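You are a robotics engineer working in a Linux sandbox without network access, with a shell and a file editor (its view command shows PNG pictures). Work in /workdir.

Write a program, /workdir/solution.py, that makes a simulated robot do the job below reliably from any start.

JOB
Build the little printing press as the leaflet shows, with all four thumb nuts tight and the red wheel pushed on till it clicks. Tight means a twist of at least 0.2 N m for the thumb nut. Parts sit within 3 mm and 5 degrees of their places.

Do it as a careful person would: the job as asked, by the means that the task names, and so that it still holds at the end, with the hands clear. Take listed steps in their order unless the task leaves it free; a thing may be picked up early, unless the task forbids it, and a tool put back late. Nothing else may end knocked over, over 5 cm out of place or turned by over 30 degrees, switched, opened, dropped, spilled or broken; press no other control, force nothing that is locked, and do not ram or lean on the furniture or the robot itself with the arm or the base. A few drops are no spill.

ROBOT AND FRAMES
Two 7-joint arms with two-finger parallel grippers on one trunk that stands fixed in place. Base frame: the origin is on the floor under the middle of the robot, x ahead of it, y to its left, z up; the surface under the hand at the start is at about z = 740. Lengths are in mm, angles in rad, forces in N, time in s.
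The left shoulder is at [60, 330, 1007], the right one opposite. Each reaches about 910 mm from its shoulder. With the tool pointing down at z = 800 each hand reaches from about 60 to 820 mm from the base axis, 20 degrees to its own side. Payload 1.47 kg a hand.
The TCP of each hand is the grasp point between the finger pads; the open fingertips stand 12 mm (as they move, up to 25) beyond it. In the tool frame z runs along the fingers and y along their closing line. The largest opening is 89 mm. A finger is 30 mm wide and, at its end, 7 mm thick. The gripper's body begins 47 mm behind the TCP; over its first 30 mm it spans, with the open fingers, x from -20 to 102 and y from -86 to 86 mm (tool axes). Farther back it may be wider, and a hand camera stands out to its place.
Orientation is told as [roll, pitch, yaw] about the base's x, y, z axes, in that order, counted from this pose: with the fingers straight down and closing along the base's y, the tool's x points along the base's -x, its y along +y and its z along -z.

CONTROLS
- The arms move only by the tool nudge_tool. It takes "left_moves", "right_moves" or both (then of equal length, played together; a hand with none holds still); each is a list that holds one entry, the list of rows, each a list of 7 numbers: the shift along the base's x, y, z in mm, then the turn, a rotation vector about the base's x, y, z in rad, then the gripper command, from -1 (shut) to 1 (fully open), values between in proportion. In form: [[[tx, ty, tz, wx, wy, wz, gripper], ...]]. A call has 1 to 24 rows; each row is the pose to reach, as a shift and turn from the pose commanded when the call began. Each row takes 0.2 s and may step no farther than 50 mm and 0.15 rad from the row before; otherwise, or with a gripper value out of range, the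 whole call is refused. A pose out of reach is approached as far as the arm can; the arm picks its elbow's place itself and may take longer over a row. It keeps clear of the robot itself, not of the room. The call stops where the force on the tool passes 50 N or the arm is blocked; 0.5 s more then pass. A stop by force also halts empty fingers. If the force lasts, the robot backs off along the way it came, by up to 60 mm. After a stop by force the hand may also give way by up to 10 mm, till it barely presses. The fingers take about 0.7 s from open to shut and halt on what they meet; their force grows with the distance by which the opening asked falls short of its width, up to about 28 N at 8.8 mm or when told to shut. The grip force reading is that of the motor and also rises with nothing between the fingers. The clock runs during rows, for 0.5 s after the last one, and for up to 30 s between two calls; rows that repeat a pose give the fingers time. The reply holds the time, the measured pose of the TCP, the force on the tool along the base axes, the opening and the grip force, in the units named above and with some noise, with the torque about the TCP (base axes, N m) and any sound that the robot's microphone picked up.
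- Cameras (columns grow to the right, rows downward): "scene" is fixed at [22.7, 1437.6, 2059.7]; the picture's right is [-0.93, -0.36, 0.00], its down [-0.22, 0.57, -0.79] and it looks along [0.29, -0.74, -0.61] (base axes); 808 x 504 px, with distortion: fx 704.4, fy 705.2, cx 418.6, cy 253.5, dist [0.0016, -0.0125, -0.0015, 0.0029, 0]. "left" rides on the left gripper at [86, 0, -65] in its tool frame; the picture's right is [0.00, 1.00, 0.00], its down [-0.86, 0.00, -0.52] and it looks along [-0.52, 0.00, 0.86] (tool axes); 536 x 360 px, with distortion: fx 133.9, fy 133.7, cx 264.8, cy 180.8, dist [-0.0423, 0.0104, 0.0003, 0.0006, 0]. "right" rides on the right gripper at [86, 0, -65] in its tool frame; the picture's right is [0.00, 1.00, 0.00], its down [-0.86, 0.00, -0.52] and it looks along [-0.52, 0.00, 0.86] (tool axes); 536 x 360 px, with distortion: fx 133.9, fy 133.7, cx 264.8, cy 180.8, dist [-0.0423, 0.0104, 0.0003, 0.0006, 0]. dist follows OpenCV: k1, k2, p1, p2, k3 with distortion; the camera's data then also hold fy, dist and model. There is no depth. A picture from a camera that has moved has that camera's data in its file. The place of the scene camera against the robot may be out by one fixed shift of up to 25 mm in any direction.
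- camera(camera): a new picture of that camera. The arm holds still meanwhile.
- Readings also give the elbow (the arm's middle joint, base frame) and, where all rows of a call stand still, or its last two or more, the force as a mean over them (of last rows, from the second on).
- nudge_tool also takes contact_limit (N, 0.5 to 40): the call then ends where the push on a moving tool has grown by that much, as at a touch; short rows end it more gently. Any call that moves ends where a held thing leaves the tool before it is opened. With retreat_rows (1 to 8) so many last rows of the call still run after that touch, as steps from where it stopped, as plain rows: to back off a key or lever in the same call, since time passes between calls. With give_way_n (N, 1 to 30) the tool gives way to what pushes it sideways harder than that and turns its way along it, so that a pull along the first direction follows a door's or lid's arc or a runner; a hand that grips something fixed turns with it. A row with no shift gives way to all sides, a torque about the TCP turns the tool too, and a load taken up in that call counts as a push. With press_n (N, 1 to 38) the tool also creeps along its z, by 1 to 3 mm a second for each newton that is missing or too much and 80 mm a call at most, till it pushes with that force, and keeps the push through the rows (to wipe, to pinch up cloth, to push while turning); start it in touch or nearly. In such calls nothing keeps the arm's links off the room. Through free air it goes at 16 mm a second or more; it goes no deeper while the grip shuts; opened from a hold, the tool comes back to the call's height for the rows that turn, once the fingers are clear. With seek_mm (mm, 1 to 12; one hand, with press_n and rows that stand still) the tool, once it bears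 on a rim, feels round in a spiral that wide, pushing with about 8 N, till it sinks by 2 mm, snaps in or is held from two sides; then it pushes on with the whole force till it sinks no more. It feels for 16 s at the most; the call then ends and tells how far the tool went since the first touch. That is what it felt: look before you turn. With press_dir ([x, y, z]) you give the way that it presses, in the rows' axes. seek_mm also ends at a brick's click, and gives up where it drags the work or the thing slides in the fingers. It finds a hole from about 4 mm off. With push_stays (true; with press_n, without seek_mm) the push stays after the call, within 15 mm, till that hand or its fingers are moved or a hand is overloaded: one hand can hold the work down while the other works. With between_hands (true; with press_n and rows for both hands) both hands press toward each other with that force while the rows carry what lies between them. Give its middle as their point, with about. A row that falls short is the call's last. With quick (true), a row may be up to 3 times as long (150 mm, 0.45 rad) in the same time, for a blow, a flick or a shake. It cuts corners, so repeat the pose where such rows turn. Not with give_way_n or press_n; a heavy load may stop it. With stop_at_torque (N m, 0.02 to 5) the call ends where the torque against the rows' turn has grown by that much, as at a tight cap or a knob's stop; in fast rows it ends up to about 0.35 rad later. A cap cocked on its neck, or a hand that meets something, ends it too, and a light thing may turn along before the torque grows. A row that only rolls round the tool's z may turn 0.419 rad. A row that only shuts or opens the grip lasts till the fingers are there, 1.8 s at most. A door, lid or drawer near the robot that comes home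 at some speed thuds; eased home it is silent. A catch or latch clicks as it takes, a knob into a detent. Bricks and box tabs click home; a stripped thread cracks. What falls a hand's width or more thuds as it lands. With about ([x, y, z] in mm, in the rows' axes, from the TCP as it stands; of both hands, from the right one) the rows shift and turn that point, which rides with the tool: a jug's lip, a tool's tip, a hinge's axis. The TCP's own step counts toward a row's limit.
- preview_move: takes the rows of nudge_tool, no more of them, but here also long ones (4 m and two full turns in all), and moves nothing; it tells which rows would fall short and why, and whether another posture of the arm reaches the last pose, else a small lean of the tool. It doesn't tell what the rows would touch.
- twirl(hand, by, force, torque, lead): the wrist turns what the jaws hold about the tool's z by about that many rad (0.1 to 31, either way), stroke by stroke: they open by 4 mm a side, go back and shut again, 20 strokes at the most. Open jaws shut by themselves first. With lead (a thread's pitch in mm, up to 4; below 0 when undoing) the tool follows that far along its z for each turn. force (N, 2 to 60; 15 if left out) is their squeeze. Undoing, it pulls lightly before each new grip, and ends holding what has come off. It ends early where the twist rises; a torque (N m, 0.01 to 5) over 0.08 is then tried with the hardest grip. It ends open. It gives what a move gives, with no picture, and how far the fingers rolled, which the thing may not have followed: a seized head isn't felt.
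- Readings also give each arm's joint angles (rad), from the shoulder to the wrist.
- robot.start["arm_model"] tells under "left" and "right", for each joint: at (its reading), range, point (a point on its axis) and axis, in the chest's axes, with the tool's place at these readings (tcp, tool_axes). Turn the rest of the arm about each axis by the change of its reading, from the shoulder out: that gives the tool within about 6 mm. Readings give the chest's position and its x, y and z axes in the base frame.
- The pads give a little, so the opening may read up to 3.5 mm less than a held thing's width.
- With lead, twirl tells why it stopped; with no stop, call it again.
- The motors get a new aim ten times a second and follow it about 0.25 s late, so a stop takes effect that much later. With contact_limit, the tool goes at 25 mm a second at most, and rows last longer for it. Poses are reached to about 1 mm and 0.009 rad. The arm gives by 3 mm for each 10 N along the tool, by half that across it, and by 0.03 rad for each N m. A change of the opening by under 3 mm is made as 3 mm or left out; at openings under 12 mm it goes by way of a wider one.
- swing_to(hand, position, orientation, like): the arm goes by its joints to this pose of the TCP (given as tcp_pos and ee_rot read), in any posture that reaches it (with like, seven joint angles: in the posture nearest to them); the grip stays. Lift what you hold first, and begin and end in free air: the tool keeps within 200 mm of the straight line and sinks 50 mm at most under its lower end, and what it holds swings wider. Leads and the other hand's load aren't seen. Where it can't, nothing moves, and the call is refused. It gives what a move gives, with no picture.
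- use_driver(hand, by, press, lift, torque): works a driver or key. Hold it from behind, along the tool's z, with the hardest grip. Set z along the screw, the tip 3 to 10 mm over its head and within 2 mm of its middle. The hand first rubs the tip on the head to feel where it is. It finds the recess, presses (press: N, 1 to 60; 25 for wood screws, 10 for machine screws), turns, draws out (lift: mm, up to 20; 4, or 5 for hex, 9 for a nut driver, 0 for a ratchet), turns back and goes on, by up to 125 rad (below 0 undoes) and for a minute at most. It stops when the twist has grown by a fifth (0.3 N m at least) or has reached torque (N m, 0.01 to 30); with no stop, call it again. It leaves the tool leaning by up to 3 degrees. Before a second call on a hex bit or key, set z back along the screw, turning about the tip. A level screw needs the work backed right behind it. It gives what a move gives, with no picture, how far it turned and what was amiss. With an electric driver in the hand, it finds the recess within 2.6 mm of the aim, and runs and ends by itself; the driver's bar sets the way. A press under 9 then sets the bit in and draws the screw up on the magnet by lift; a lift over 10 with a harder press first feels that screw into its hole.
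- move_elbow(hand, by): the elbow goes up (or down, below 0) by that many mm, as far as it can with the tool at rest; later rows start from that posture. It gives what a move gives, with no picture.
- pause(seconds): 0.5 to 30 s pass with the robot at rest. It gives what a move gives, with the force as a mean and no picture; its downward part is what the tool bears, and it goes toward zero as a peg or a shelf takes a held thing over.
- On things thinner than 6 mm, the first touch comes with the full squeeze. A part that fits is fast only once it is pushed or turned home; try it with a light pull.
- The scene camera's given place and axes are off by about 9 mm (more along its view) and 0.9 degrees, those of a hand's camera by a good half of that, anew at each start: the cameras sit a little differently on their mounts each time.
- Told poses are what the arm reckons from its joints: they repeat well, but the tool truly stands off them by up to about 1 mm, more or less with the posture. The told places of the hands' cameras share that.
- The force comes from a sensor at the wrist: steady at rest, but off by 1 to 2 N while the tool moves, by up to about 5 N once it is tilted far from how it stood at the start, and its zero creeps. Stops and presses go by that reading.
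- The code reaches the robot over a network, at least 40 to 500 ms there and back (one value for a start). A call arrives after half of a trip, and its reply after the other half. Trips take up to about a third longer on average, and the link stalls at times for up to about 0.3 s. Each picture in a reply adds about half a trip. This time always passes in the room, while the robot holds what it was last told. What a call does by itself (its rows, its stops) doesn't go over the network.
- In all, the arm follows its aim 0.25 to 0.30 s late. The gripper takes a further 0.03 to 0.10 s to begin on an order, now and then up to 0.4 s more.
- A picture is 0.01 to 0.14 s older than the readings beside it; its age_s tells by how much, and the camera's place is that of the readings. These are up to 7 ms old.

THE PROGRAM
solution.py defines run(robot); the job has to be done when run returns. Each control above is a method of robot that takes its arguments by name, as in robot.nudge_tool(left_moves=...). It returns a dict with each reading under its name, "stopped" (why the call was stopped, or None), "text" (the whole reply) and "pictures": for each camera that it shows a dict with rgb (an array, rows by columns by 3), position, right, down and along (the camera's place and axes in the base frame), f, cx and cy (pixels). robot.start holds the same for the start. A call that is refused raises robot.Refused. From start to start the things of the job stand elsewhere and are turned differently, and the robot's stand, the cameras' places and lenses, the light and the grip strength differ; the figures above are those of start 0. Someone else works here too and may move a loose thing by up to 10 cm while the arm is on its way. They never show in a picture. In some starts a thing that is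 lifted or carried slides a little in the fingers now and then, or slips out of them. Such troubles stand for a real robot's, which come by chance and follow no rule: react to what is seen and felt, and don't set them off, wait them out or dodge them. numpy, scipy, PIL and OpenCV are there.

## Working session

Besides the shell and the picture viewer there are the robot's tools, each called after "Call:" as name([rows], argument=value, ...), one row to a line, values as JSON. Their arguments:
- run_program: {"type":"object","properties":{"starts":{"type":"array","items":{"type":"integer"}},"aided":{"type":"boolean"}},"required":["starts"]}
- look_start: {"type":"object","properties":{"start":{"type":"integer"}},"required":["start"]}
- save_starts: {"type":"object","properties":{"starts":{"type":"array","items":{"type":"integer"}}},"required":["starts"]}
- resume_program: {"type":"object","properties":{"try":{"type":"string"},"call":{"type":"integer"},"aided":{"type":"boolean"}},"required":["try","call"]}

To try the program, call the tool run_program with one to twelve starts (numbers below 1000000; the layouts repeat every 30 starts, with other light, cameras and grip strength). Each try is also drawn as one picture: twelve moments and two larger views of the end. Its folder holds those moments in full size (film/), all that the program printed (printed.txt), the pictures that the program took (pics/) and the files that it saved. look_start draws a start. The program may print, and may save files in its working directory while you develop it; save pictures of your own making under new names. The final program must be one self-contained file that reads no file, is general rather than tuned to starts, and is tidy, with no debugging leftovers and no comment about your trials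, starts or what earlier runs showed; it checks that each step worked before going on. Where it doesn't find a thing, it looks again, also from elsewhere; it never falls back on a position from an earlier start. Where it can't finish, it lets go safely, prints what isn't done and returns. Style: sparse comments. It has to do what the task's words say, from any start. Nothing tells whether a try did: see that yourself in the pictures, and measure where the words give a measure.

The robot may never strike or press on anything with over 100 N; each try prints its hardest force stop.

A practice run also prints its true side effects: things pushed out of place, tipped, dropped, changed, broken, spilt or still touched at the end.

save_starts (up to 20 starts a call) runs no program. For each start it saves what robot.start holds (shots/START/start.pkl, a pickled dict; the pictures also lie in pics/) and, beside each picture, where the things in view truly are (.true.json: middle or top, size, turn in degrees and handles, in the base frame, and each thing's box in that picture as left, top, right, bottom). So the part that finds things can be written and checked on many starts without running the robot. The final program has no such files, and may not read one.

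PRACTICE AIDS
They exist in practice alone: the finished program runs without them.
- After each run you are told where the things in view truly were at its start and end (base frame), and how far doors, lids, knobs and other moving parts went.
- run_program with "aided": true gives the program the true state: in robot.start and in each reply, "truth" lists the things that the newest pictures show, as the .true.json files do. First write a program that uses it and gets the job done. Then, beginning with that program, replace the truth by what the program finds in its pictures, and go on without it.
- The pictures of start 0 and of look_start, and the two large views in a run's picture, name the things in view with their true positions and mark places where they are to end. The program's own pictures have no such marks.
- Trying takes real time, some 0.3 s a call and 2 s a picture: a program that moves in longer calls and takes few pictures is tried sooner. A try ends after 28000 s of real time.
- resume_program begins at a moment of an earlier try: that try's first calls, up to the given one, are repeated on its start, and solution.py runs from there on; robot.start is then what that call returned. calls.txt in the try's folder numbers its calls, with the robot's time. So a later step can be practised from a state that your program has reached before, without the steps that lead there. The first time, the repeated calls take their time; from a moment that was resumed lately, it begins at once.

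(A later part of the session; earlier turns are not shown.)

View /workdir/pics/a.png

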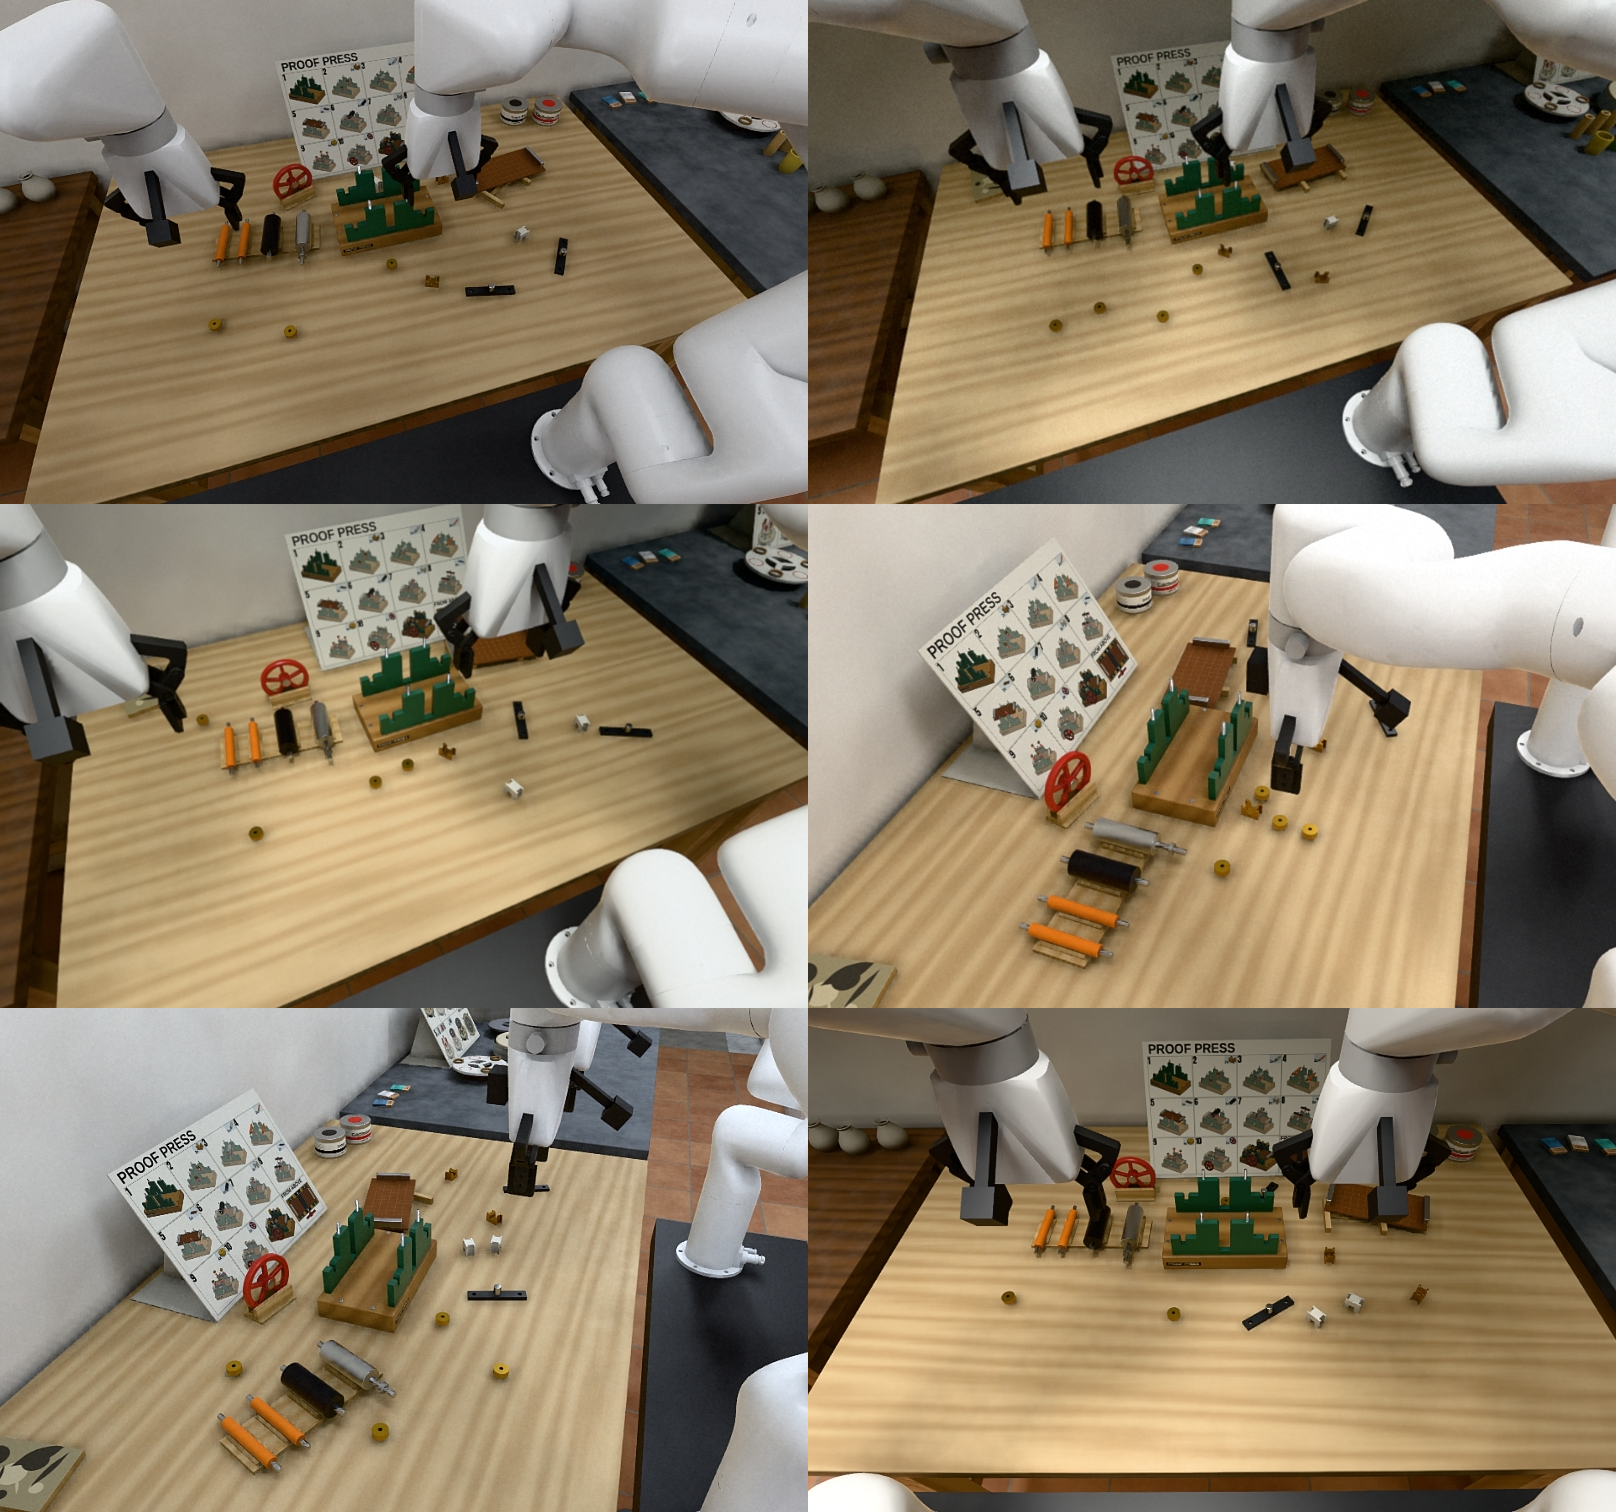

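```bash
cd /workdir; python3 -c "
import json,pickle,collections
import numpy as np
allv=collections.defaultdict(list)
for s in range(30):
    th={}
    for c in ['scene','left','right']:
        for t in json.load(open(f'shots/{s}/pics/000_{c}.true.json'))['things']:
            th[(t['name'],tuple(t['centre']))]=t
    line=f'{s}: '
    for k in sorted(th):
        t=th[k]; allv[t['name']].append(t['centre']+[t['yaw'],t['tilt']])
        if t['name'] in ('brown press bed','drive roller','red hand wheel') or t['name'] not in ('thumb nut','white bearing','bronze bearing','black bridge','dark top roller','orange guide roller','roller rest'): line+=f\"{t['name'][:9]} {[int(v) for v in t['centre']]} {t['yaw']:.0f} {t['tilt']} | \"
    print(line)
for k,v in allv.items():
    v=np.array(v); print(k,len(v),v.min(0),v.max(0))
"

```

```text
0: brown pre [711, -419, 767] -85 0 | drive rol [652, 123, 766] -74 90 | red hand  [816, -12, 798] -76 90 | 
1: brown pre [747, -503, 767] -82 0 | drive rol [645, 53, 766] -97 90 | red hand  [805, 56, 798] -67 90 | 
2: brown pre [730, -489, 767] -85 0 | drive rol [673, 19, 766] -95 90 | red hand  [804, -29, 798] -93 90 | 
3: brown pre [692, -329, 765] -168 12 | drive rol [653, 111, 766] -96 90 | red hand  [813, 112, 798] -72 90 | 
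4: brown pre [728, -261, 767] -89 0 | drive rol [646, 185, 766] -75 90 | red hand  [794, 80, 798] -93 90 | 
5: brown pre [747, -423, 767] -104 0 | drive rol [642, 69, 766] -105 90 | red hand  [833, 67, 798] -80 90 | 
6: brown pre [772, -552, 767] -100 0 | drive rol [662, -91, 766] -96 90 | red hand  [807, -50, 798] -90 90 | 
7: brown pre [758, -335, 767] -79 0 | drive rol [658, 144, 766] -98 90 | red hand  [805, 76, 798] -79 90 | 
8: brown pre [728, -390, 767] -84 0 | drive rol [654, 96, 766] -101 90 | red hand  [795, 7, 798] -89 90 | 
9: brown pre [783, -376, 762] 3 8 | drive rol [661, 203, 766] -99 90 | red hand  [803, 58, 798] -55 90 | 
10: brown pre [775, -499, 763] 101 13 | drive rol [675, 17, 766] -91 90 | red hand  [790, -130, 798] -70 90 | 
11: brown pre [678, -359, 767] -116 0 | drive rol [672, 83, 766] -88 90 | red hand  [817, 93, 798] -114 90 | 
12: brown pre [809, -398, 767] -90 0 | drive rol [735, 116, 766] -57 90 | red hand  [875, 125, 798] -111 90 | 
13: brown pre [718, -211, 764] 174 5 | drive rol [656, 220, 766] -76 90 | red hand  [826, 228, 798] -72 90 | 
14: brown pre [646, -258, 767] -78 0 | drive rol [677, 177, 766] -89 90 | red hand  [820, 193, 798] -85 90 | 
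15: brown pre [753, -415, 767] -91 0 | drive rol [660, 147, 766] -60 90 | red hand  [814, 100, 798] -76 90 | 
16: brown pre [736, -225, 763] -77 6 | drive rol [654, 286, 766] -73 90 | red hand  [794, 252, 798] -110 90 | 
17: brown pre [818, -407, 760] 6 8 | drive rol [633, 169, 766] -101 90 | red hand  [794, 137, 798] -65 90 | 
18: brown pre [750, -342, 767] 73 0 | drive rol [662, 198, 766] -91 90 | red hand  [804, 208, 798] -90 90 | 
19: brown pre [785, -346, 767] -88 0 | drive rol [629, 169, 766] -94 90 | red hand  [812, 54, 798] -87 90 | 
20: brown pre [736, -350, 767] -84 0 | drive rol [681, 106, 766] -92 90 | red hand  [817, 53, 798] -102 90 | 
21: brown pre [679, -360, 767] -80 0 | drive rol [670, 85, 766] -92 90 | red hand  [816, 112, 798] -103 90 | 
22: brown pre [775, -177, 767] -99 0 | drive rol [670, 205, 766] -88 90 | red hand  [787, 120, 798] -85 90 | 
23: brown pre [736, -316, 767] -75 0 | drive rol [597, 196, 766] -113 90 | red hand  [817, 77, 798] -105 90 | 
24: brown pre [794, -246, 761] -87 5 | drive rol [650, 77, 766] -74 90 | red hand  [787, 63, 798] -91 90 | 
25: brown pre [736, -314, 767] -105 0 | drive rol [668, 200, 766] -92 90 | red hand  [804, 179, 798] -86 90 | 
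26: brown pre [767, -406, 767] 114 0 | drive rol [554, 66, 766] -108 90 | red hand  [762, 43, 798] -111 90 | 
27: brown pre [730, -449, 767] -46 0 | drive rol [616, 149, 766] -116 90 | red hand  [765, 11, 798] -79 90 | 
28: brown pre [855, -515, 764] -176 7 | drive rol [658, 9, 766] -95 90 | red hand  [804, -27, 798] -102 90 | 
29: brown pre [774, -212, 761] -104 5 | drive rol [633, 148, 766] -87 90 | red hand  [804, 188, 798] -72 90 | 
black bridge 60 [ 348. -689.  753. -180.    0.] [805.  35. 753. 180.   0.]
bronze bearing 57 [ 375. -594.  750. -154.    0.] [826. 123. 750. 177.   0.]
brown press bed 30 [ 646. -552.  760. -176.    0.] [ 855. -177.  767.  174.   13.]
dark top roller 30 [ 591.  -18.  768. -116.   90.] [705. 362. 768. -57.  90.]
drive roller 30 [ 554.  -91.  766. -116.   90.] [735. 286. 766. -57.  90.]
orange guide roller 60 [ 575.   49.  757. -116.   90.] [713. 474. 757. -57.  90.]
red hand wheel 30 [ 762. -130.  798. -114.   90.] [875. 252. 798. -55.  90.]
thumb nut 113 [ 355. -341.  747. -174.    0.] [878. 504. 747. 179.   0.]
white bearing 57 [ 345. -664.  753. -163.    0.] [798. -63. 753. 165.   0.]
roller rest 5 [627. 141. 748. -97.   0.] [689. 276. 748. -60.   0.]
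```

Call:
look_start(start=3)

```text
time_s: 0.0
left_tcp_pos: [343.0, 189.2, 1114.3]
left_ee_rot: [-0.002, -0.002, -0.001]
left_force: [0.0, 0.0, 0.0]
left_ft_torque: [0.0, 0.0, 0.0]
left_finger_gap: 88.8
left_gripper_force: 0.0
left_joint angles: [1.114, -0.611, -0.436, 2.103, -0.246, 1.602, -2.405]
left_elbow: [23.1, 455.9, 1274.0]
right_tcp_pos: [372.8, -121.2, 1128.7]
right_ee_rot: [0.0, 0.0, 0.0]
right_force: [0.0, 0.0, 0.0]
right_ft_torque: [0.0, 0.0, 0.0]
right_finger_gap: 88.8
right_gripper_force: 0.1
right_joint angles: [1.019, -0.347, -0.339, 1.904, -0.115, 1.567, -2.44]
right_elbow: [47.0, -385.0, 1299.0]
chest position: [-0.1, 0.1, 1007.0]
chest axes: [[1.0, 0.0004, 0.0], [-0.0004, 1.0, 0.0], [0.0, 0.0, 1.0]]
pictures: runs/003_start3/pics/000_scene.png, runs/003_start3/pics/000_right.png, runs/003_start3/pics/000_left.png
```

```bash
cd /workdir; python3 -c "
from PIL import Image
import json,numpy as np,cv2
ims=[]
for s in (3,9,10,13,17,24,28,29,16,26,27,12):
    im=Image.open(f'shots/{s}/pics/000_scene.png')
    bs=np.array([t['box'] for t in json.load(open(f'shots/{s}/pics/000_scene.true.json'))['things']])
    x0,y0=bs[:,:2].min(0)-15; x1,y1=bs[:,2:].max(0)+15
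    w=max(x1-x0,(y1-y0)*1.6); cx=(x0+x1)/2; cy=(y0+y1)/2
    ims.append(im.crop((int(cx-w/2),int(cy-w/3.2),int(cx+w/2),int(cy+w/3.2))).resize((640,400),Image.LANCZOS))
W=Image.new('RGB',(640*3,400*4))
for k,i in enumerate(ims): W.paste(i,((k%3)*640,(k//3)*400))
W.save('pics/a.png')
"
```

```text
Traceback (most recent call last):
  File "<string>", line 7, in <module>
    bs=np.array([t['box'] for t in json.load(open(f'shots/{s}/pics/000_scene.true.json'))['things']])
                 ~^^^^^^^
KeyError: 'box'
```

View /workdir/pics/a.png

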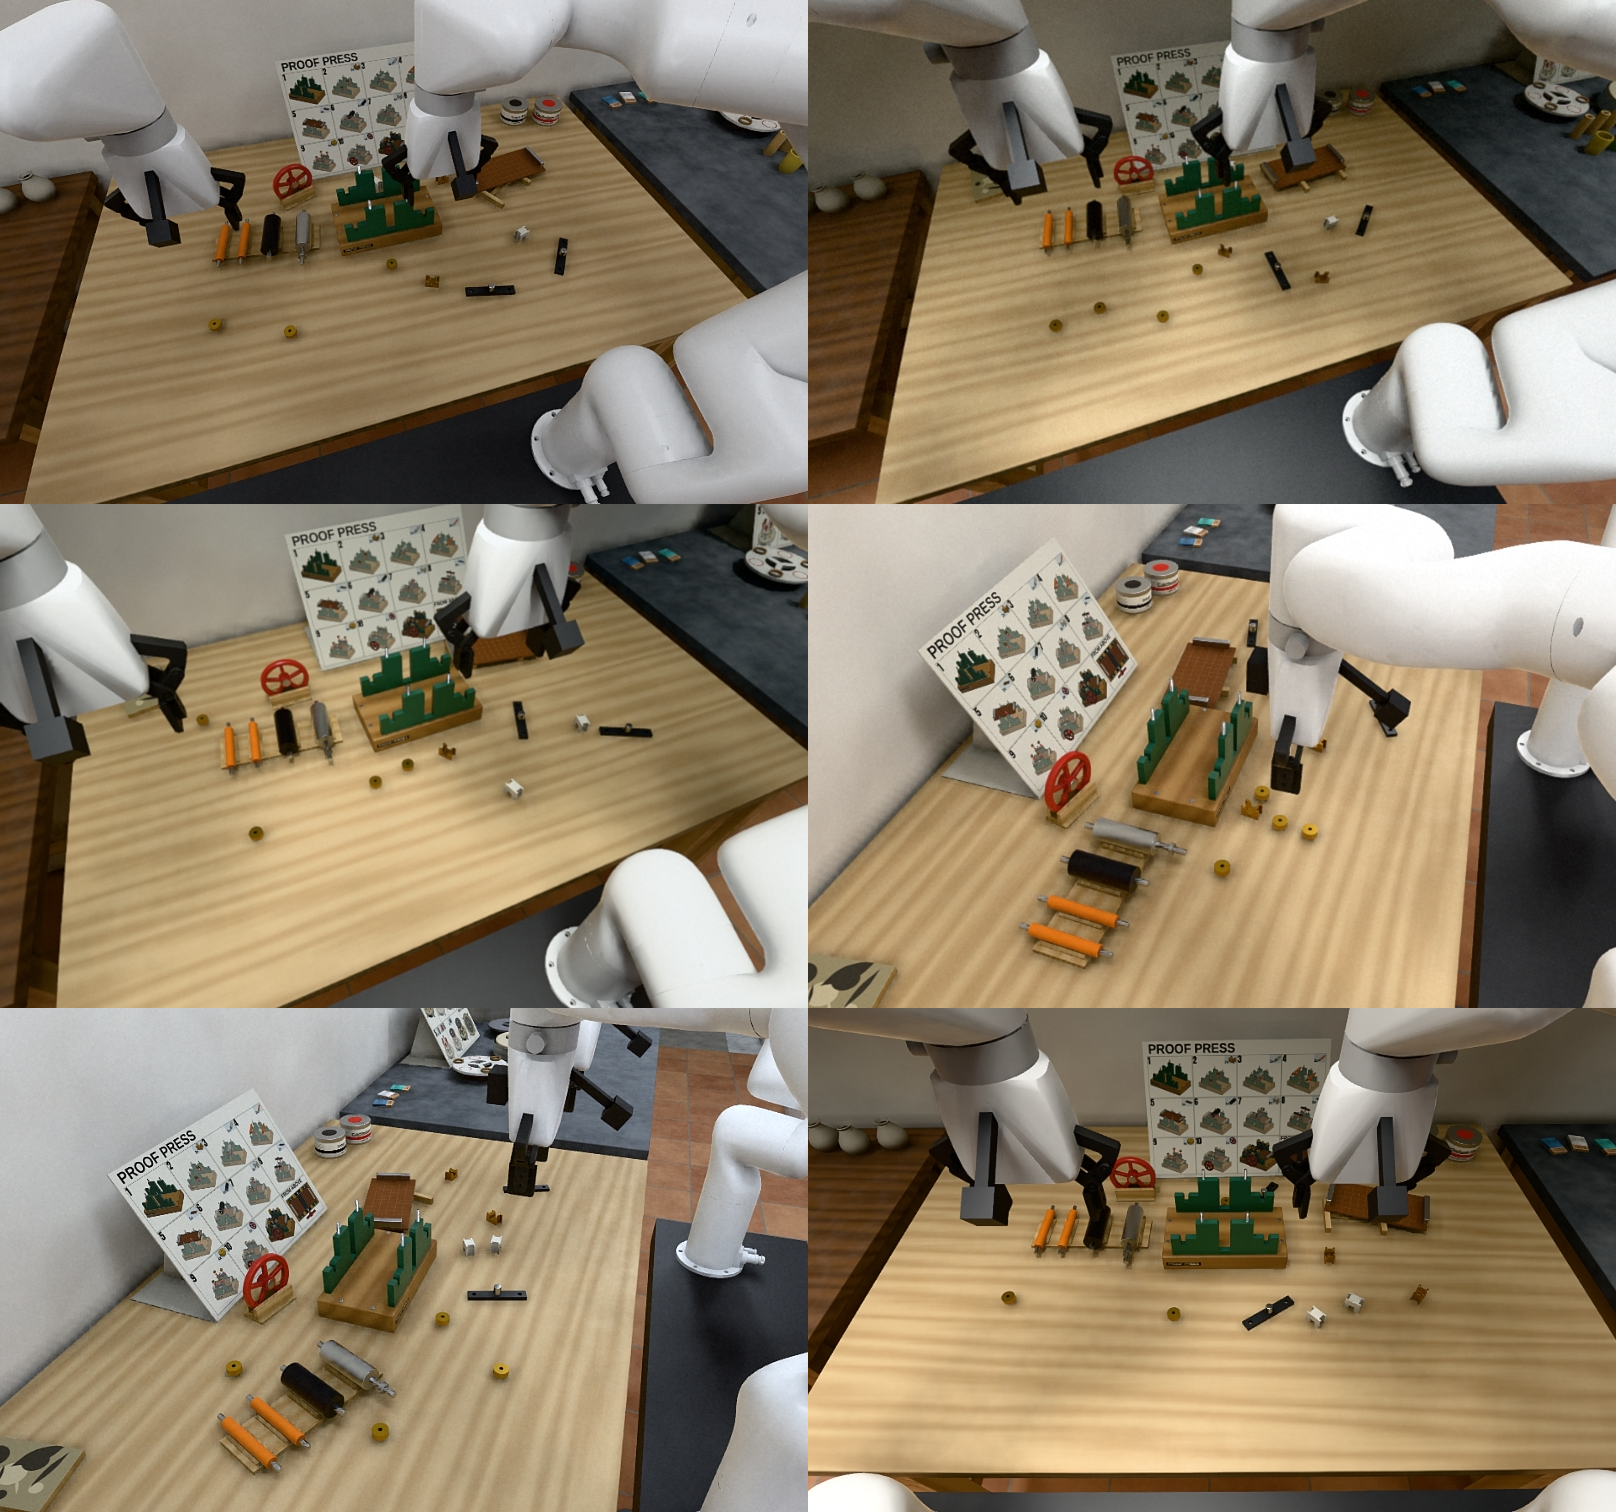

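```bash
cd /workdir; python3 -c "
from PIL import Image
import json,numpy as np,cv2
ims=[]
for s in (3,9,10,13,17,24,28,29,16,26,27,12):
    im=Image.open(f'shots/{s}/pics/000_scene.png')
    bs=np.array([t['box'] for t in json.load(open(f'shots/{s}/pics/000_scene.true.json'))['things'] if 'box' in t])
    x0,y0=bs[:,:2].min(0)-15; x1,y1=bs[:,2:].max(0)+15
    w=max(x1-x0,(y1-y0)*1.6); cx=(x0+x1)/2; cy=(y0+y1)/2
    ims.append(im.crop((int(cx-w/2),int(cy-w/3.2),int(cx+w/2),int(cy+w/3.2))).resize((640,400),Image.LANCZOS))
W=Image.new('RGB',(640*3,400*4))
for k,i in enumerate(ims): W.paste(i,((k%3)*640,(k//3)*400))
W.save('pics/a.png')
"
```

```text
(no output)
```

View /workdir/pics/a.png

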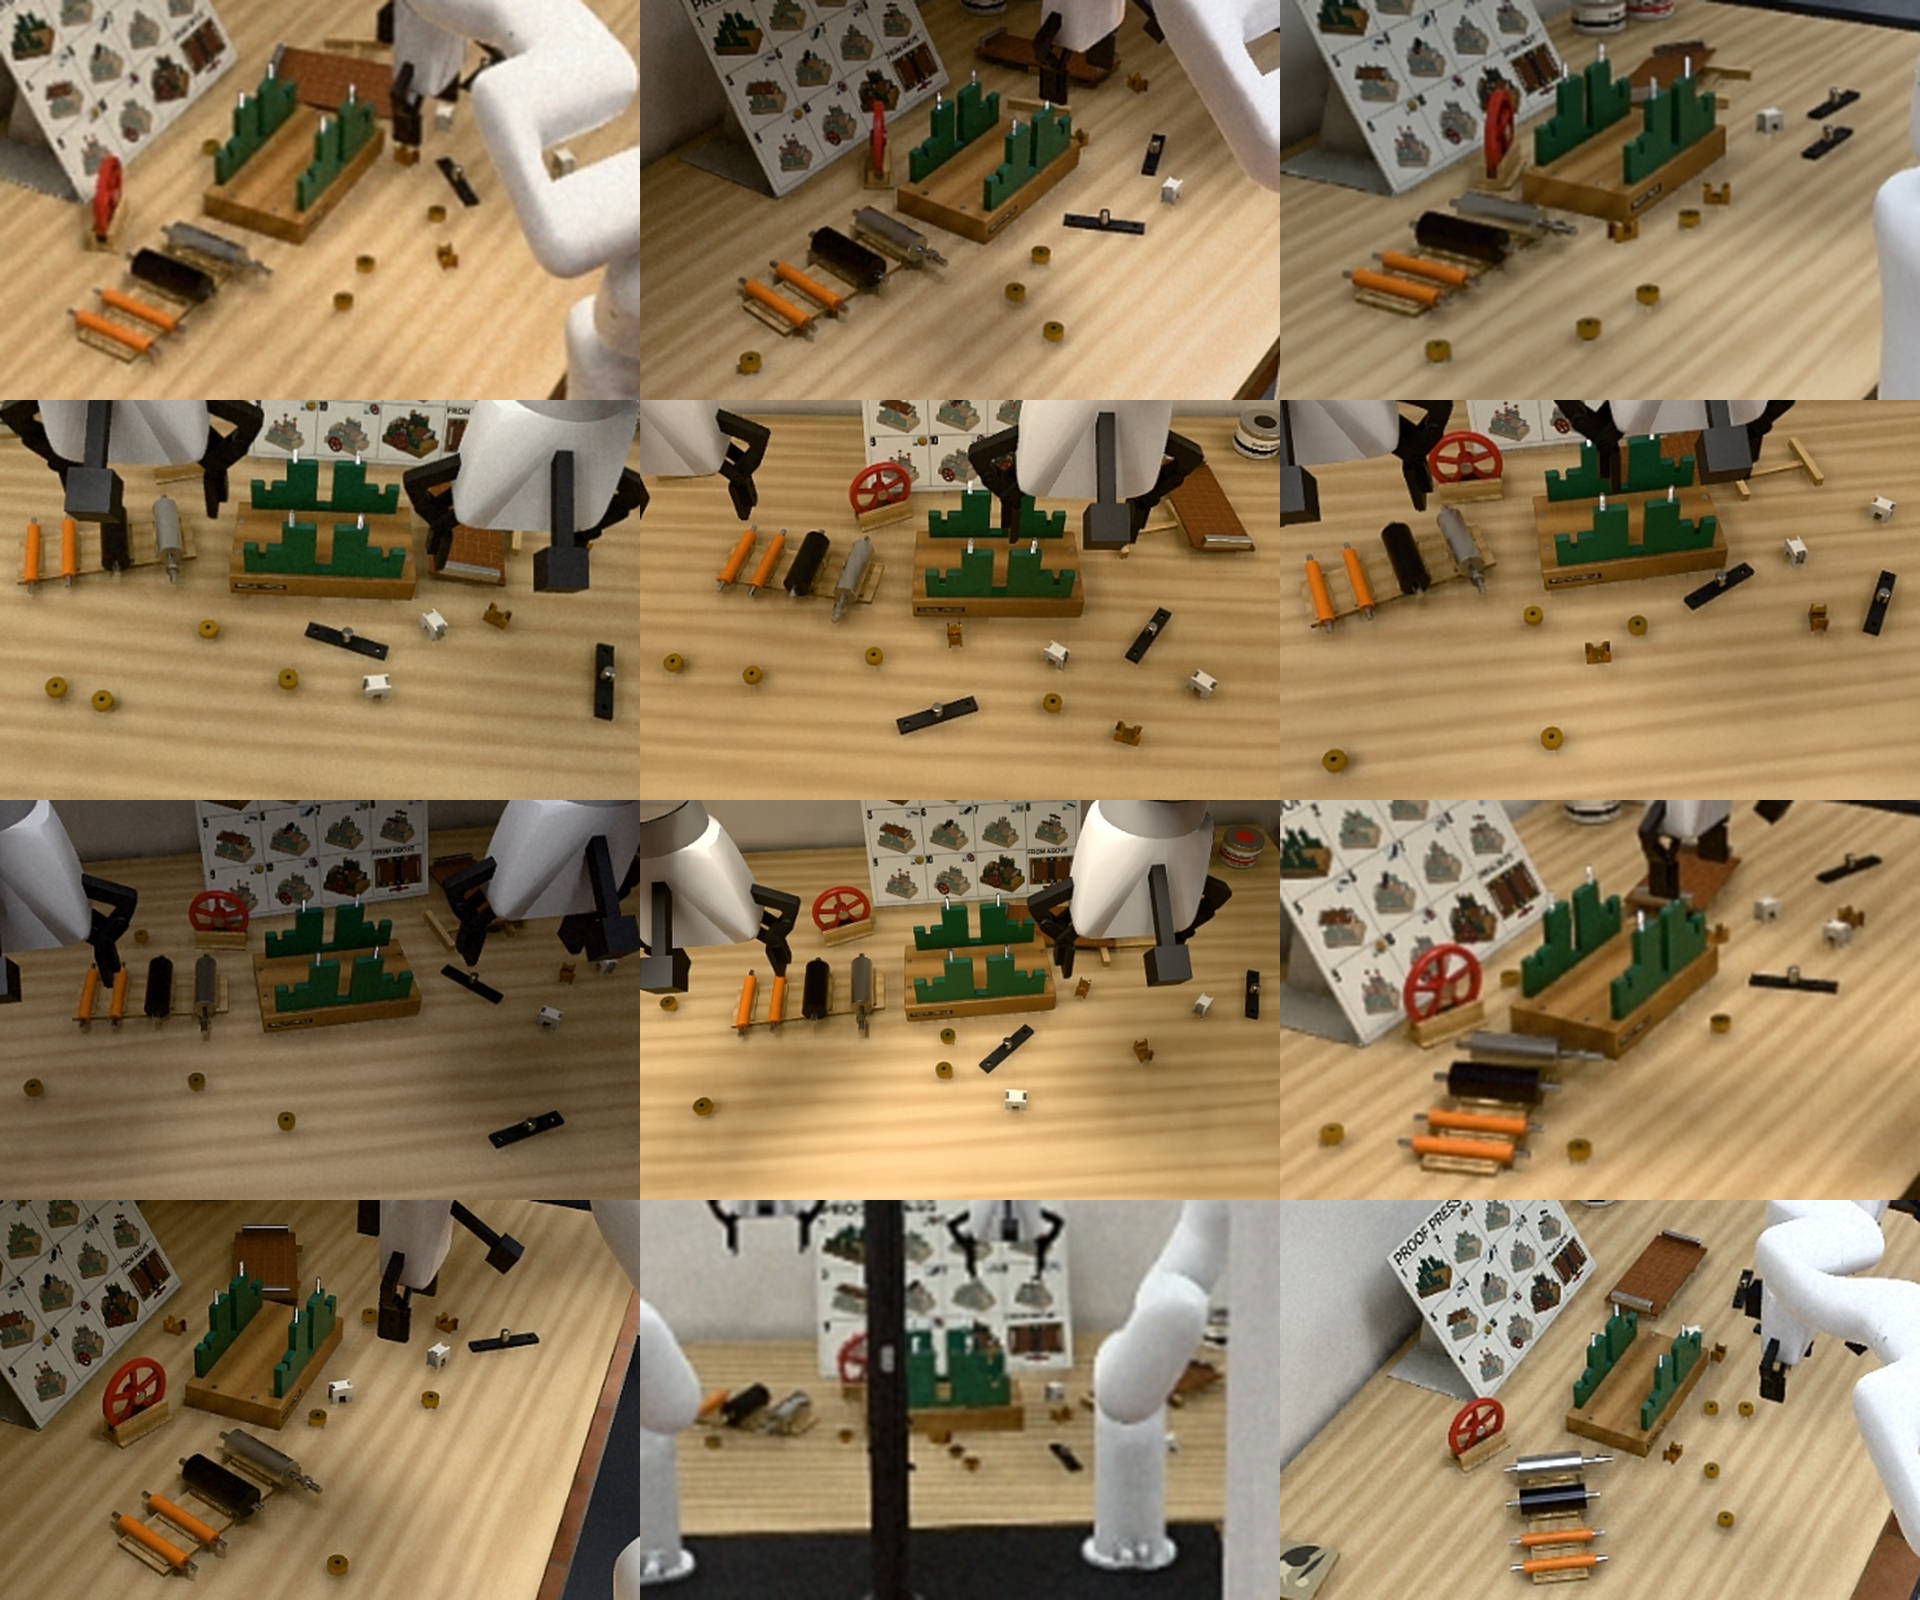

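```bash
mkdir -p /workdir/dev && cd /workdir && cat > dev/base.py <<'EOF'
import numpy as np, cv2, pickle, time
from scipy.spatial.transform import Rotation as Rot
R0 = np.diag([-1.0, 1.0, -1.0])
def rv(v): return Rot.from_rotvec(v).as_matrix()
def Rx(a): return rv([a,0,0])
def Ry(a): return rv([0,a,0])
def Rz(a): return rv([0,0,a])
def logR(R): return Rot.from_matrix(R).as_rotvec()
def from_rpy(e): return Rot.from_euler('xyz', e).as_matrix() @ R0
def to_rpy(R): return Rot.from_matrix(R @ R0).as_euler('xyz')
class B:
    def __init__(s, robot):
        s.r = robot; s.last = robot.start; s.n = 0
        s.g = {'left':1.0,'right':1.0}
        s.log=[]
    def pose(s, h):
        return np.array(s.last[h+'_tcp_pos'],float), from_rpy(s.last[h+'_ee_rot'])
    def call(s, name, show=False, **k):
        t=time.time()
        r = getattr(s.r, name)(**k)
        if 'left_tcp_pos' in r: s.last = r
        if show or r.get('stopped'): print(name, {a:b for a,b in k.items() if 'moves' not in a}, '->', r['text'], list(r.get('pictures',{}) or {}), round(time.time()-t,2))
        return r
    def go(s, h, p, R=None, g=None, step=45, show=False, **k):
        if g is not None: s.g[h]=g
        for _ in range(4):
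            p0,Rc = s.pose(h)
            d = np.array(p,float)-p0; w = logR((Rc if R is None else R)@Rc.T)
            n = int(max(1,np.ceil(np.linalg.norm(d)/step),np.ceil(np.linalg.norm(w)/0.14)))
            rows=[[*(d*i/n),*(w*i/n),s.g[h]] for i in range(1,min(n,24)+1)]
            r=s.call('nudge_tool',show=show,**{h+'_moves':[[list(map(float,x)) for x in rows]]},**k)
            if n<=24 or r['stopped']: break
        return r
    def shot(s, h, tag=''):
        r=s.call('camera',camera=h)
        d={k:v for k,v in r.items()}
        pickle.dump(d,open(f'shot_{s.n:03d}_{h}_{tag}.pkl','wb')); s.n+=1
        return r
EOF
cat > dev/e1.py <<'EOF'
def run(robot):
    b=B(robot)
    b.go('left',[400,350,1050],R0,show=True)
    r=b.go('right',[600,-100,1020],R0,show=True)
    r=b.shot('right','a'); print(r['text'], r.keys())
    r=b.go('right',[700,-130,1000],Ry(-0.6)@R0,show=True)
    b.shot('right','b')
    r=b.go('right',[780,-130,980],Ry(-0.6)@R0,show=True)
    b.shot('right','c')
    b.go('right',[600,-130,1000],R0)
    b.go('right',[600,-130,920],R0)
    b.shot('right','d')
    b.shot('scene','d')
    print(robot.preview_move(right_moves=[[[500,0,0,0,0,0,1]]])['text'])
    print(robot.preview_move(right_moves=[[[50,0,0,0,0,0,1]]]))
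EOF
cat dev/base.py dev/e1.py > solution.py
```

```text
(no output)
```

Call:
run_program(starts=[0], aided=true)

```text
start 0: the program ran to its end; ended at 14 s after 13 calls; force stops 0; side effects: none; picture: runs/004_start0/film.png
truly, at the start (base frame, mm): bronze bearing middle [452.0, -98.0, 750.0], turned 0.0 degrees; white bearing middle [373.0, -361.0, 753.0], turned -21.0 degrees; black bridge middle [473.0, -328.0, 753.0], turned -170.0 degrees; bronze bearing middle [805.0, -234.0, 750.0], turned -43.0 degrees; white bearing middle [567.0, -285.0, 753.0], turned 48.0 degrees; black bridge middle [497.0, -472.0, 753.0], turned -180.0 degrees; drive roller middle [652.0, 123.0, 766.0], turned -74.0 degrees; dark top roller middle [645.0, 199.0, 768.0], turned -74.0 degrees; orange guide roller middle [626.0, 263.0, 757.0], turned -74.0 degrees; orange guide roller middle [613.0, 311.0, 757.0], turned -74.0 degrees; brown press bed middle [711.0, -419.0, 767.0], turned -85.0 degrees; thumb nut middle [485.0, -220.0, 747.0], turned 1.0 degrees; thumb nut middle [533.0, -144.0, 747.0], turned 125.0 degrees; thumb nut middle [781.0, 279.0, 747.0], turned -135.0 degrees; red hand wheel middle [816.0, -12.0, 798.0], turned -76.0 degrees
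truly, at the end (base frame, mm): bronze bearing middle [452.0, -98.0, 750.0], turned 0.0 degrees; white bearing middle [373.0, -361.0, 753.0], turned -21.0 degrees; black bridge middle [473.0, -328.0, 753.0], turned -170.0 degrees; bronze bearing middle [805.0, -234.0, 750.0], turned -43.0 degrees; white bearing middle [567.0, -285.0, 753.0], turned 48.0 degrees; black bridge middle [497.0, -472.0, 753.0], turned -180.0 degrees; drive roller middle [652.0, 123.0, 766.0], turned -74.0 degrees; dark top roller middle [645.0, 199.0, 768.0], turned -74.0 degrees; orange guide roller middle [626.0, 263.0, 757.0], turned -74.0 degrees; orange guide roller middle [613.0, 311.0, 757.0], turned -74.0 degrees; brown press bed middle [711.0, -419.0, 767.0], turned -85.0 degrees; thumb nut middle [485.0, -220.0, 747.0], turned 1.0 degrees; thumb nut middle [533.0, -144.0, 747.0], turned 125.0 degrees; thumb nut middle [781.0, 279.0, 747.0], turned -135.0 degrees; red hand wheel middle [816.0, -12.0, 798.0], turned -76.0 degrees; wheel rest middle [815.0, -13.0, 755.0], turned -76.0 degrees
; short by 366.0 mm and 0.0 rad; no clear posture reaches the last pose from here)
{'stopped': None, 'text': 'every row is in reach', 'every row is in reach': '', 'truth': [{'name': 'bronze bearing', 'centre': [452.0, -98.0, 750.0], 'size': [30.0, 19.0, 20.0], 'yaw': 0.0, 'tilt': 0, 'foot_top_z': [740.0, 760.0]}, {'name': 'white bearing', 'centre': [373.0, -361.0, 753.0], 'size': [30.0, 19.0, 26.0], 'yaw': -21.0, 'tilt': 0, 'foot_top_z': [740.0, 766.0]}, {'name': 'black bridge', 'centre': [473.0, -328.0, 753.0], 'size': [108.0, 20.0, 26.0], 'yaw': -170.0, 'tilt': 0, 'foot_top_z': [740.0, 766.0]}, {'name': 'bronze bearing', 'centre': [805.0, -234.0, 750.0], 'size': [30.0, 19.0, 20.0], 'yaw': -43.0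, 'tilt': 0, 'foot_top_z': [740.0, 760.0]}, {'name': 'white bearing', 'centre': [567.0, -285.0, 753.0], 'size': [30.0, 19.0, 26.0], 'yaw': 48.0, 'tilt': 0, 'foot_top_z': [740.0, 766.0]}, {'name': 'black bridge', 'centre': [497.0, -472.0, 753.0], 'size': [108.0, 20.0, 26.0], 'yaw': -180.0, 'tilt': 0, 'foot_top_z': [740.0, 766.0]}, {'name': 'drive roller', 'centre': [652.0, 123.0, 766.0], 'size': [36.0, 36.0, 170.0], 'yaw': -74.0, 'tilt': 90, 'foot_top_z': [748.0, 784.0]}, {'name': 'dark top roller', 'centre': [645.0, 199.0, 768.0], 'size': [40.0, 40.0, 142.0], 'yaw': -74.0, 'tilt': 90, 'foot_top_z': [748.0, 788.0]}, {'name': 'orange guide roller', 'centre': [626.0, 263.0, 757.0], 'size': [18.0, 18.0, 142.0], 'yaw': -74.0, 'tilt': 90, 'foot_top_z': [748.0, 766.0]}, {'name': 'orange guide roller', 'centre': [613.0, 311.0, 757.0], 'size': [18.0, 18.0, 142.0], 'yaw': -74.0, 'tilt': 90, 'foot_top_z': [748.0, 766.0]}, {'name': 'brown press bed', 'centre': [711.0, -419.0, 767.0], 'size': [220.0, 106.0, 22.0], 'yaw': -85.0, 'tilt': 0, 'foot_top_z': [756.0, 778.0]}, {'name': 'thumb nut', 'centre': [485.0, -220.0, 747.0], 'size': [25.0, 25.0, 15.0], 'yaw': 1.0, 'tilt': 0, 'foot_top_z': [740.0, 755.0]}, {'name': 'thumb nut', 'centre': [533.0, -144.0, 747.0], 'size': [25.0, 25.0, 15.0], 'yaw': 125.0, 'tilt': 0, 'foot_top_z': [740.0, 755.0]}, {'name': 'thumb nut', 'centre': [781.0, 279.0, 747.0], 'size': [25.0, 25.0, 15.0], 'yaw': -135.0, 'tilt': 0, 'foot_top_z': [740.0, 755.0]}, {'name': 'red hand wheel', 'centre': [816.0, -12.0, 798.0], 'size': [105.0, 104.0, 22.0], 'yaw': -76.0, 'tilt': 90, 'foot_top_z': [746.0, 850.0]}, {'name': 'wheel rest', 'centre': [815.0, -13.0, 755.0], 'size': [90.0, 44.0, 30.0], 'yaw': -76.0, 'tilt': 0, 'foot_top_z': [740.0, 770.0]}], 'pictures': {}}
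```

```bash
cd /workdir/runs/004_start0; ls -R . | head -80; cat calls.txt; cut -c1-300 printed.txt | head -120
```

```text
.:
calls.txt
film
film.png
pics
printed.txt
shot_000_right_a.pkl
shot_001_right_b.pkl
shot_002_right_c.pkl
shot_003_right_d.pkl
shot_004_scene_d.pkl
solution.py

./film:
00_0s.png
01_0s.png
02_7s.png
03_7s.png
04_7s.png
05_13s.png
06_13s.png
07_13s.png
08_13s.png
09_13s.png
10_14s.png
11_14s.png

./pics:
000_left.json
000_left.png
000_right.json
000_right.png
000_scene.json
000_scene.png
003_right.json
003_right.png
006_right.json
006_right.png
008_right.json
008_right.png
012_right.json
012_right.png
013_scene.json
013_scene.png
1 1.7 s nudge_tool
2 4.2 s nudge_tool
3 4.4 s camera
4 7.1 s nudge_tool
5 7.3 s camera
6 9.3 s nudge_tool
7 9.6 s camera
8 11.4 s nudge_tool
9 12.7 s nudge_tool
10 12.9 s camera
11 13.1 s camera
12 13.4 s preview_move
13 13.6 s preview_move
nudge_tool {} -> time_s: 1.7
left_tcp_pos: [399.8, 349.9, 1049.5]
left_ee_rot: [-0.002, 0.0, 0.0]
left_force: [0.0, -0.2, 0.1]
left_ft_torque: [0.03, -0.01, 0.01]
left_finger_gap: 88.7
left_gripper_force: 0.0
left_joint angles: [0.764, -0.614, -0.62, 2.238, -0.342, 1.433, -2.857]
left_elbow: [-15.9, 445.1, 1271.1]
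right_tcp_pos: [411.7, -211.2, 1053.3]
right_ee_rot: [0.0, -0.002, 0.0]
right_force: [0.0, -0.4, 0.1]
right_ft_torque: [0.06, 0.0, -0.01]
right_finger_gap: 88.7
right_gripper_force: 0.1
right_joint angles: [1.382, -0.593, -0.806, 2.136, -0.419, 1.452, -2.419]
right_elbow: [72.1, -468.1, 1269.8]
left joints allow a turn about the tool's z of: [1.222, -6.283]
chest position: [0.1, 0.1, 1006.9]
chest axes: [[1.0, 0.0001, 0.0], [-0.0001, 1.0, 0.0001], [0.0, -0.0001, 1.0]] [] 0.85
nudge_tool {} -> time_s: 4.2
left_tcp_pos: [400.0, 349.9, 1049.8]
left_ee_rot: [0.0, 0.0, 0.002]
left_force: [0.1, 0.0, -0.1]
left_ft_torque: [0.0, 0.01, 0.0]
left_finger_gap: 88.7
left_gripper_force: 0.1
left_joint angles: [0.763, -0.613, -0.618, 2.238, -0.344, 1.433, -2.855]
left_elbow: [-15.1, 444.3, 1270.9]
right_tcp_pos: [599.5, -101.0, 1021.4]
right_ee_rot: [-0.002, 0.003, 0.002]
right_force: [-0.1, -0.2, 0.0]
right_ft_torque: [0.03, -0.01, 0.0]
right_finger_gap: 88.7
right_gripper_force: 0.0
right_joint angles: [1.107, 0.592, -1.03, 1.351, 0.501, 1.473, -3.035]
right_elbow: [183.0, -184.1, 1235.2]
right joints allow a turn about the tool's z of: [6.283, 0.0]
chest position: [0.1, 0.1, 1006.9]
chest axes: [[1.0, 0.0, 0.0], [0.0, 1.0, 0.0], [0.0, 0.0, 1.0]] [] 1.25
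taken dict_keys(['stopped', 'text', 'taken', 'truth', 'pictures'])
nudge_tool {} -> time_s: 7.1
left_tcp_pos: [399.9, 349.9, 1049.8]
left_ee_rot: [0.0, 0.0, 0.002]
left_force: [0.0, 0.0, 0.0]
left_ft_torque: [0.0, 0.0, 0.0]
left_finger_gap: 88.7
left_gripper_force: 0.0
left_joint angles: [0.763, -0.613, -0.618, 2.238, -0.344, 1.433, -2.855]
left_elbow: [-15.8, 444.1, 1271.0]
right_tcp_pos: [700.7, -129.6, 998.2]
right_ee_rot: [0.003, -0.602, -0.006]
right_force: [0.3, -0.1, 0.0]
right_ft_torque: [0.02, 0.03, 0.01]
right_finger_gap: 88.7
right_gripper_force: 0.1
right_joint angles: [1.061, 0.433, -0.819, 1.787, 0.215, 0.482, -2.916]
right_elbow: [169.0, -213.1, 1258.0]
right joints allow a turn about the tool's z of: [6.283, -0.349]
chest position: [0.1, 0.1, 1006.9]
chest axes: [[1.0, 0.0, 0.0], [0.0, 1.0, 0.0], [0.0, 0.0, 1.0]] [] 1.29
nudge_tool {} -> time_s: 9.3
left_tcp_pos: [400.0, 349.9, 1049.8]
left_ee_rot: [0.0, 0.0, 0.002]
left_force: [0.0, 0.0, 0.0]
left_ft_torque: [0.0, 0.01, 0.0]
left_finger_gap: 88.7
left_gripper_force: 0.0
left_joint angles: [0.763, -0.613, -0.618, 2.238, -0.344, 1.433, -2.855]
left_elbow: [-15.8, 444.1, 1271.0]
right_tcp_pos: [779.4, -129.1, 980.9]
right_ee_rot: [0.0, -0.604, 0.005]
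right_force: [-0.2, -0.4, -0.1]
right_ft_torque: [0.05, -0.05, 0.03]
right_finger_gap: 88.7
right_gripper_force: 0.0
right_joint angles: [0.682, 0.646, -0.506, 1.424, 0.192, 0.559, -2.927]
right_elbow: [240.9, -215.0, 1213.1]
right joints allow a turn about the tool's z of: [6.283, -0.524]
chest position: [0.1, 0.1, 1006.9]
chest axes: [[1.0, 0.0, 0.0], [0.0, 1.0, 0.0], [0.0, 0.0, 1.0]] [] 1.0
right hand would fall short: row 1 (row 1: the arm is stretched; short by 366.0 mm and 0.0 rad; no clear posture reaches the last pose from here)
{'stopped': None, 'text': 'every row is in reach', 'every row is in reach': '', 'truth': [{'name': 'bronze bearing', 'centre': [452.0, -98.0, 750.0], 'size': [30.0, 19.0, 20.0], 'yaw': 0.0, 'tilt': 0, 'foot_top_z': [740.0, 760.0]}, {'name': 'white bearing', 'centre': [373.0, -361.0, 753.0], 'size': 
```

```bash
cd /workdir; cat > dev/mont.py <<'EOF'
import sys
from PIL import Image
def mont(files,out,cols=2,scale=1.5,rot=True,crop=None):
    ims=[]
    for f in files:
        im=Image.open(f).convert('RGB')
        if crop: im=im.crop(crop)
        if rot and 'scene' not in f and 'film' not in f: im=im.rotate(180)
        ims.append(im.resize((int(im.width*scale),int(im.height*scale)),Image.LANCZOS))
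    w=max(i.width for i in ims);h=max(i.height for i in ims)
    W=Image.new('RGB',(w*cols,h*((len(ims)+cols-1)//cols)))
    for k,i in enumerate(ims): W.paste(i,((k%cols)*w,(k//cols)*h))
    W.save(out)
if __name__=='__main__':
    cols=int(sys.argv[1]); scale=float(sys.argv[2]); a=sys.argv[3:]; crop=None
    if ',' in a[0]: crop=tuple(map(int,a[0].split(','))); a=a[1:]
    mont(a,'/workdir/pics/a.png',cols,scale,crop=crop)
EOF
python3 dev/mont.py 2 1.8 runs/004_start0/pics/{003,006,008,012}_right.png
```

```text
(no output)
```

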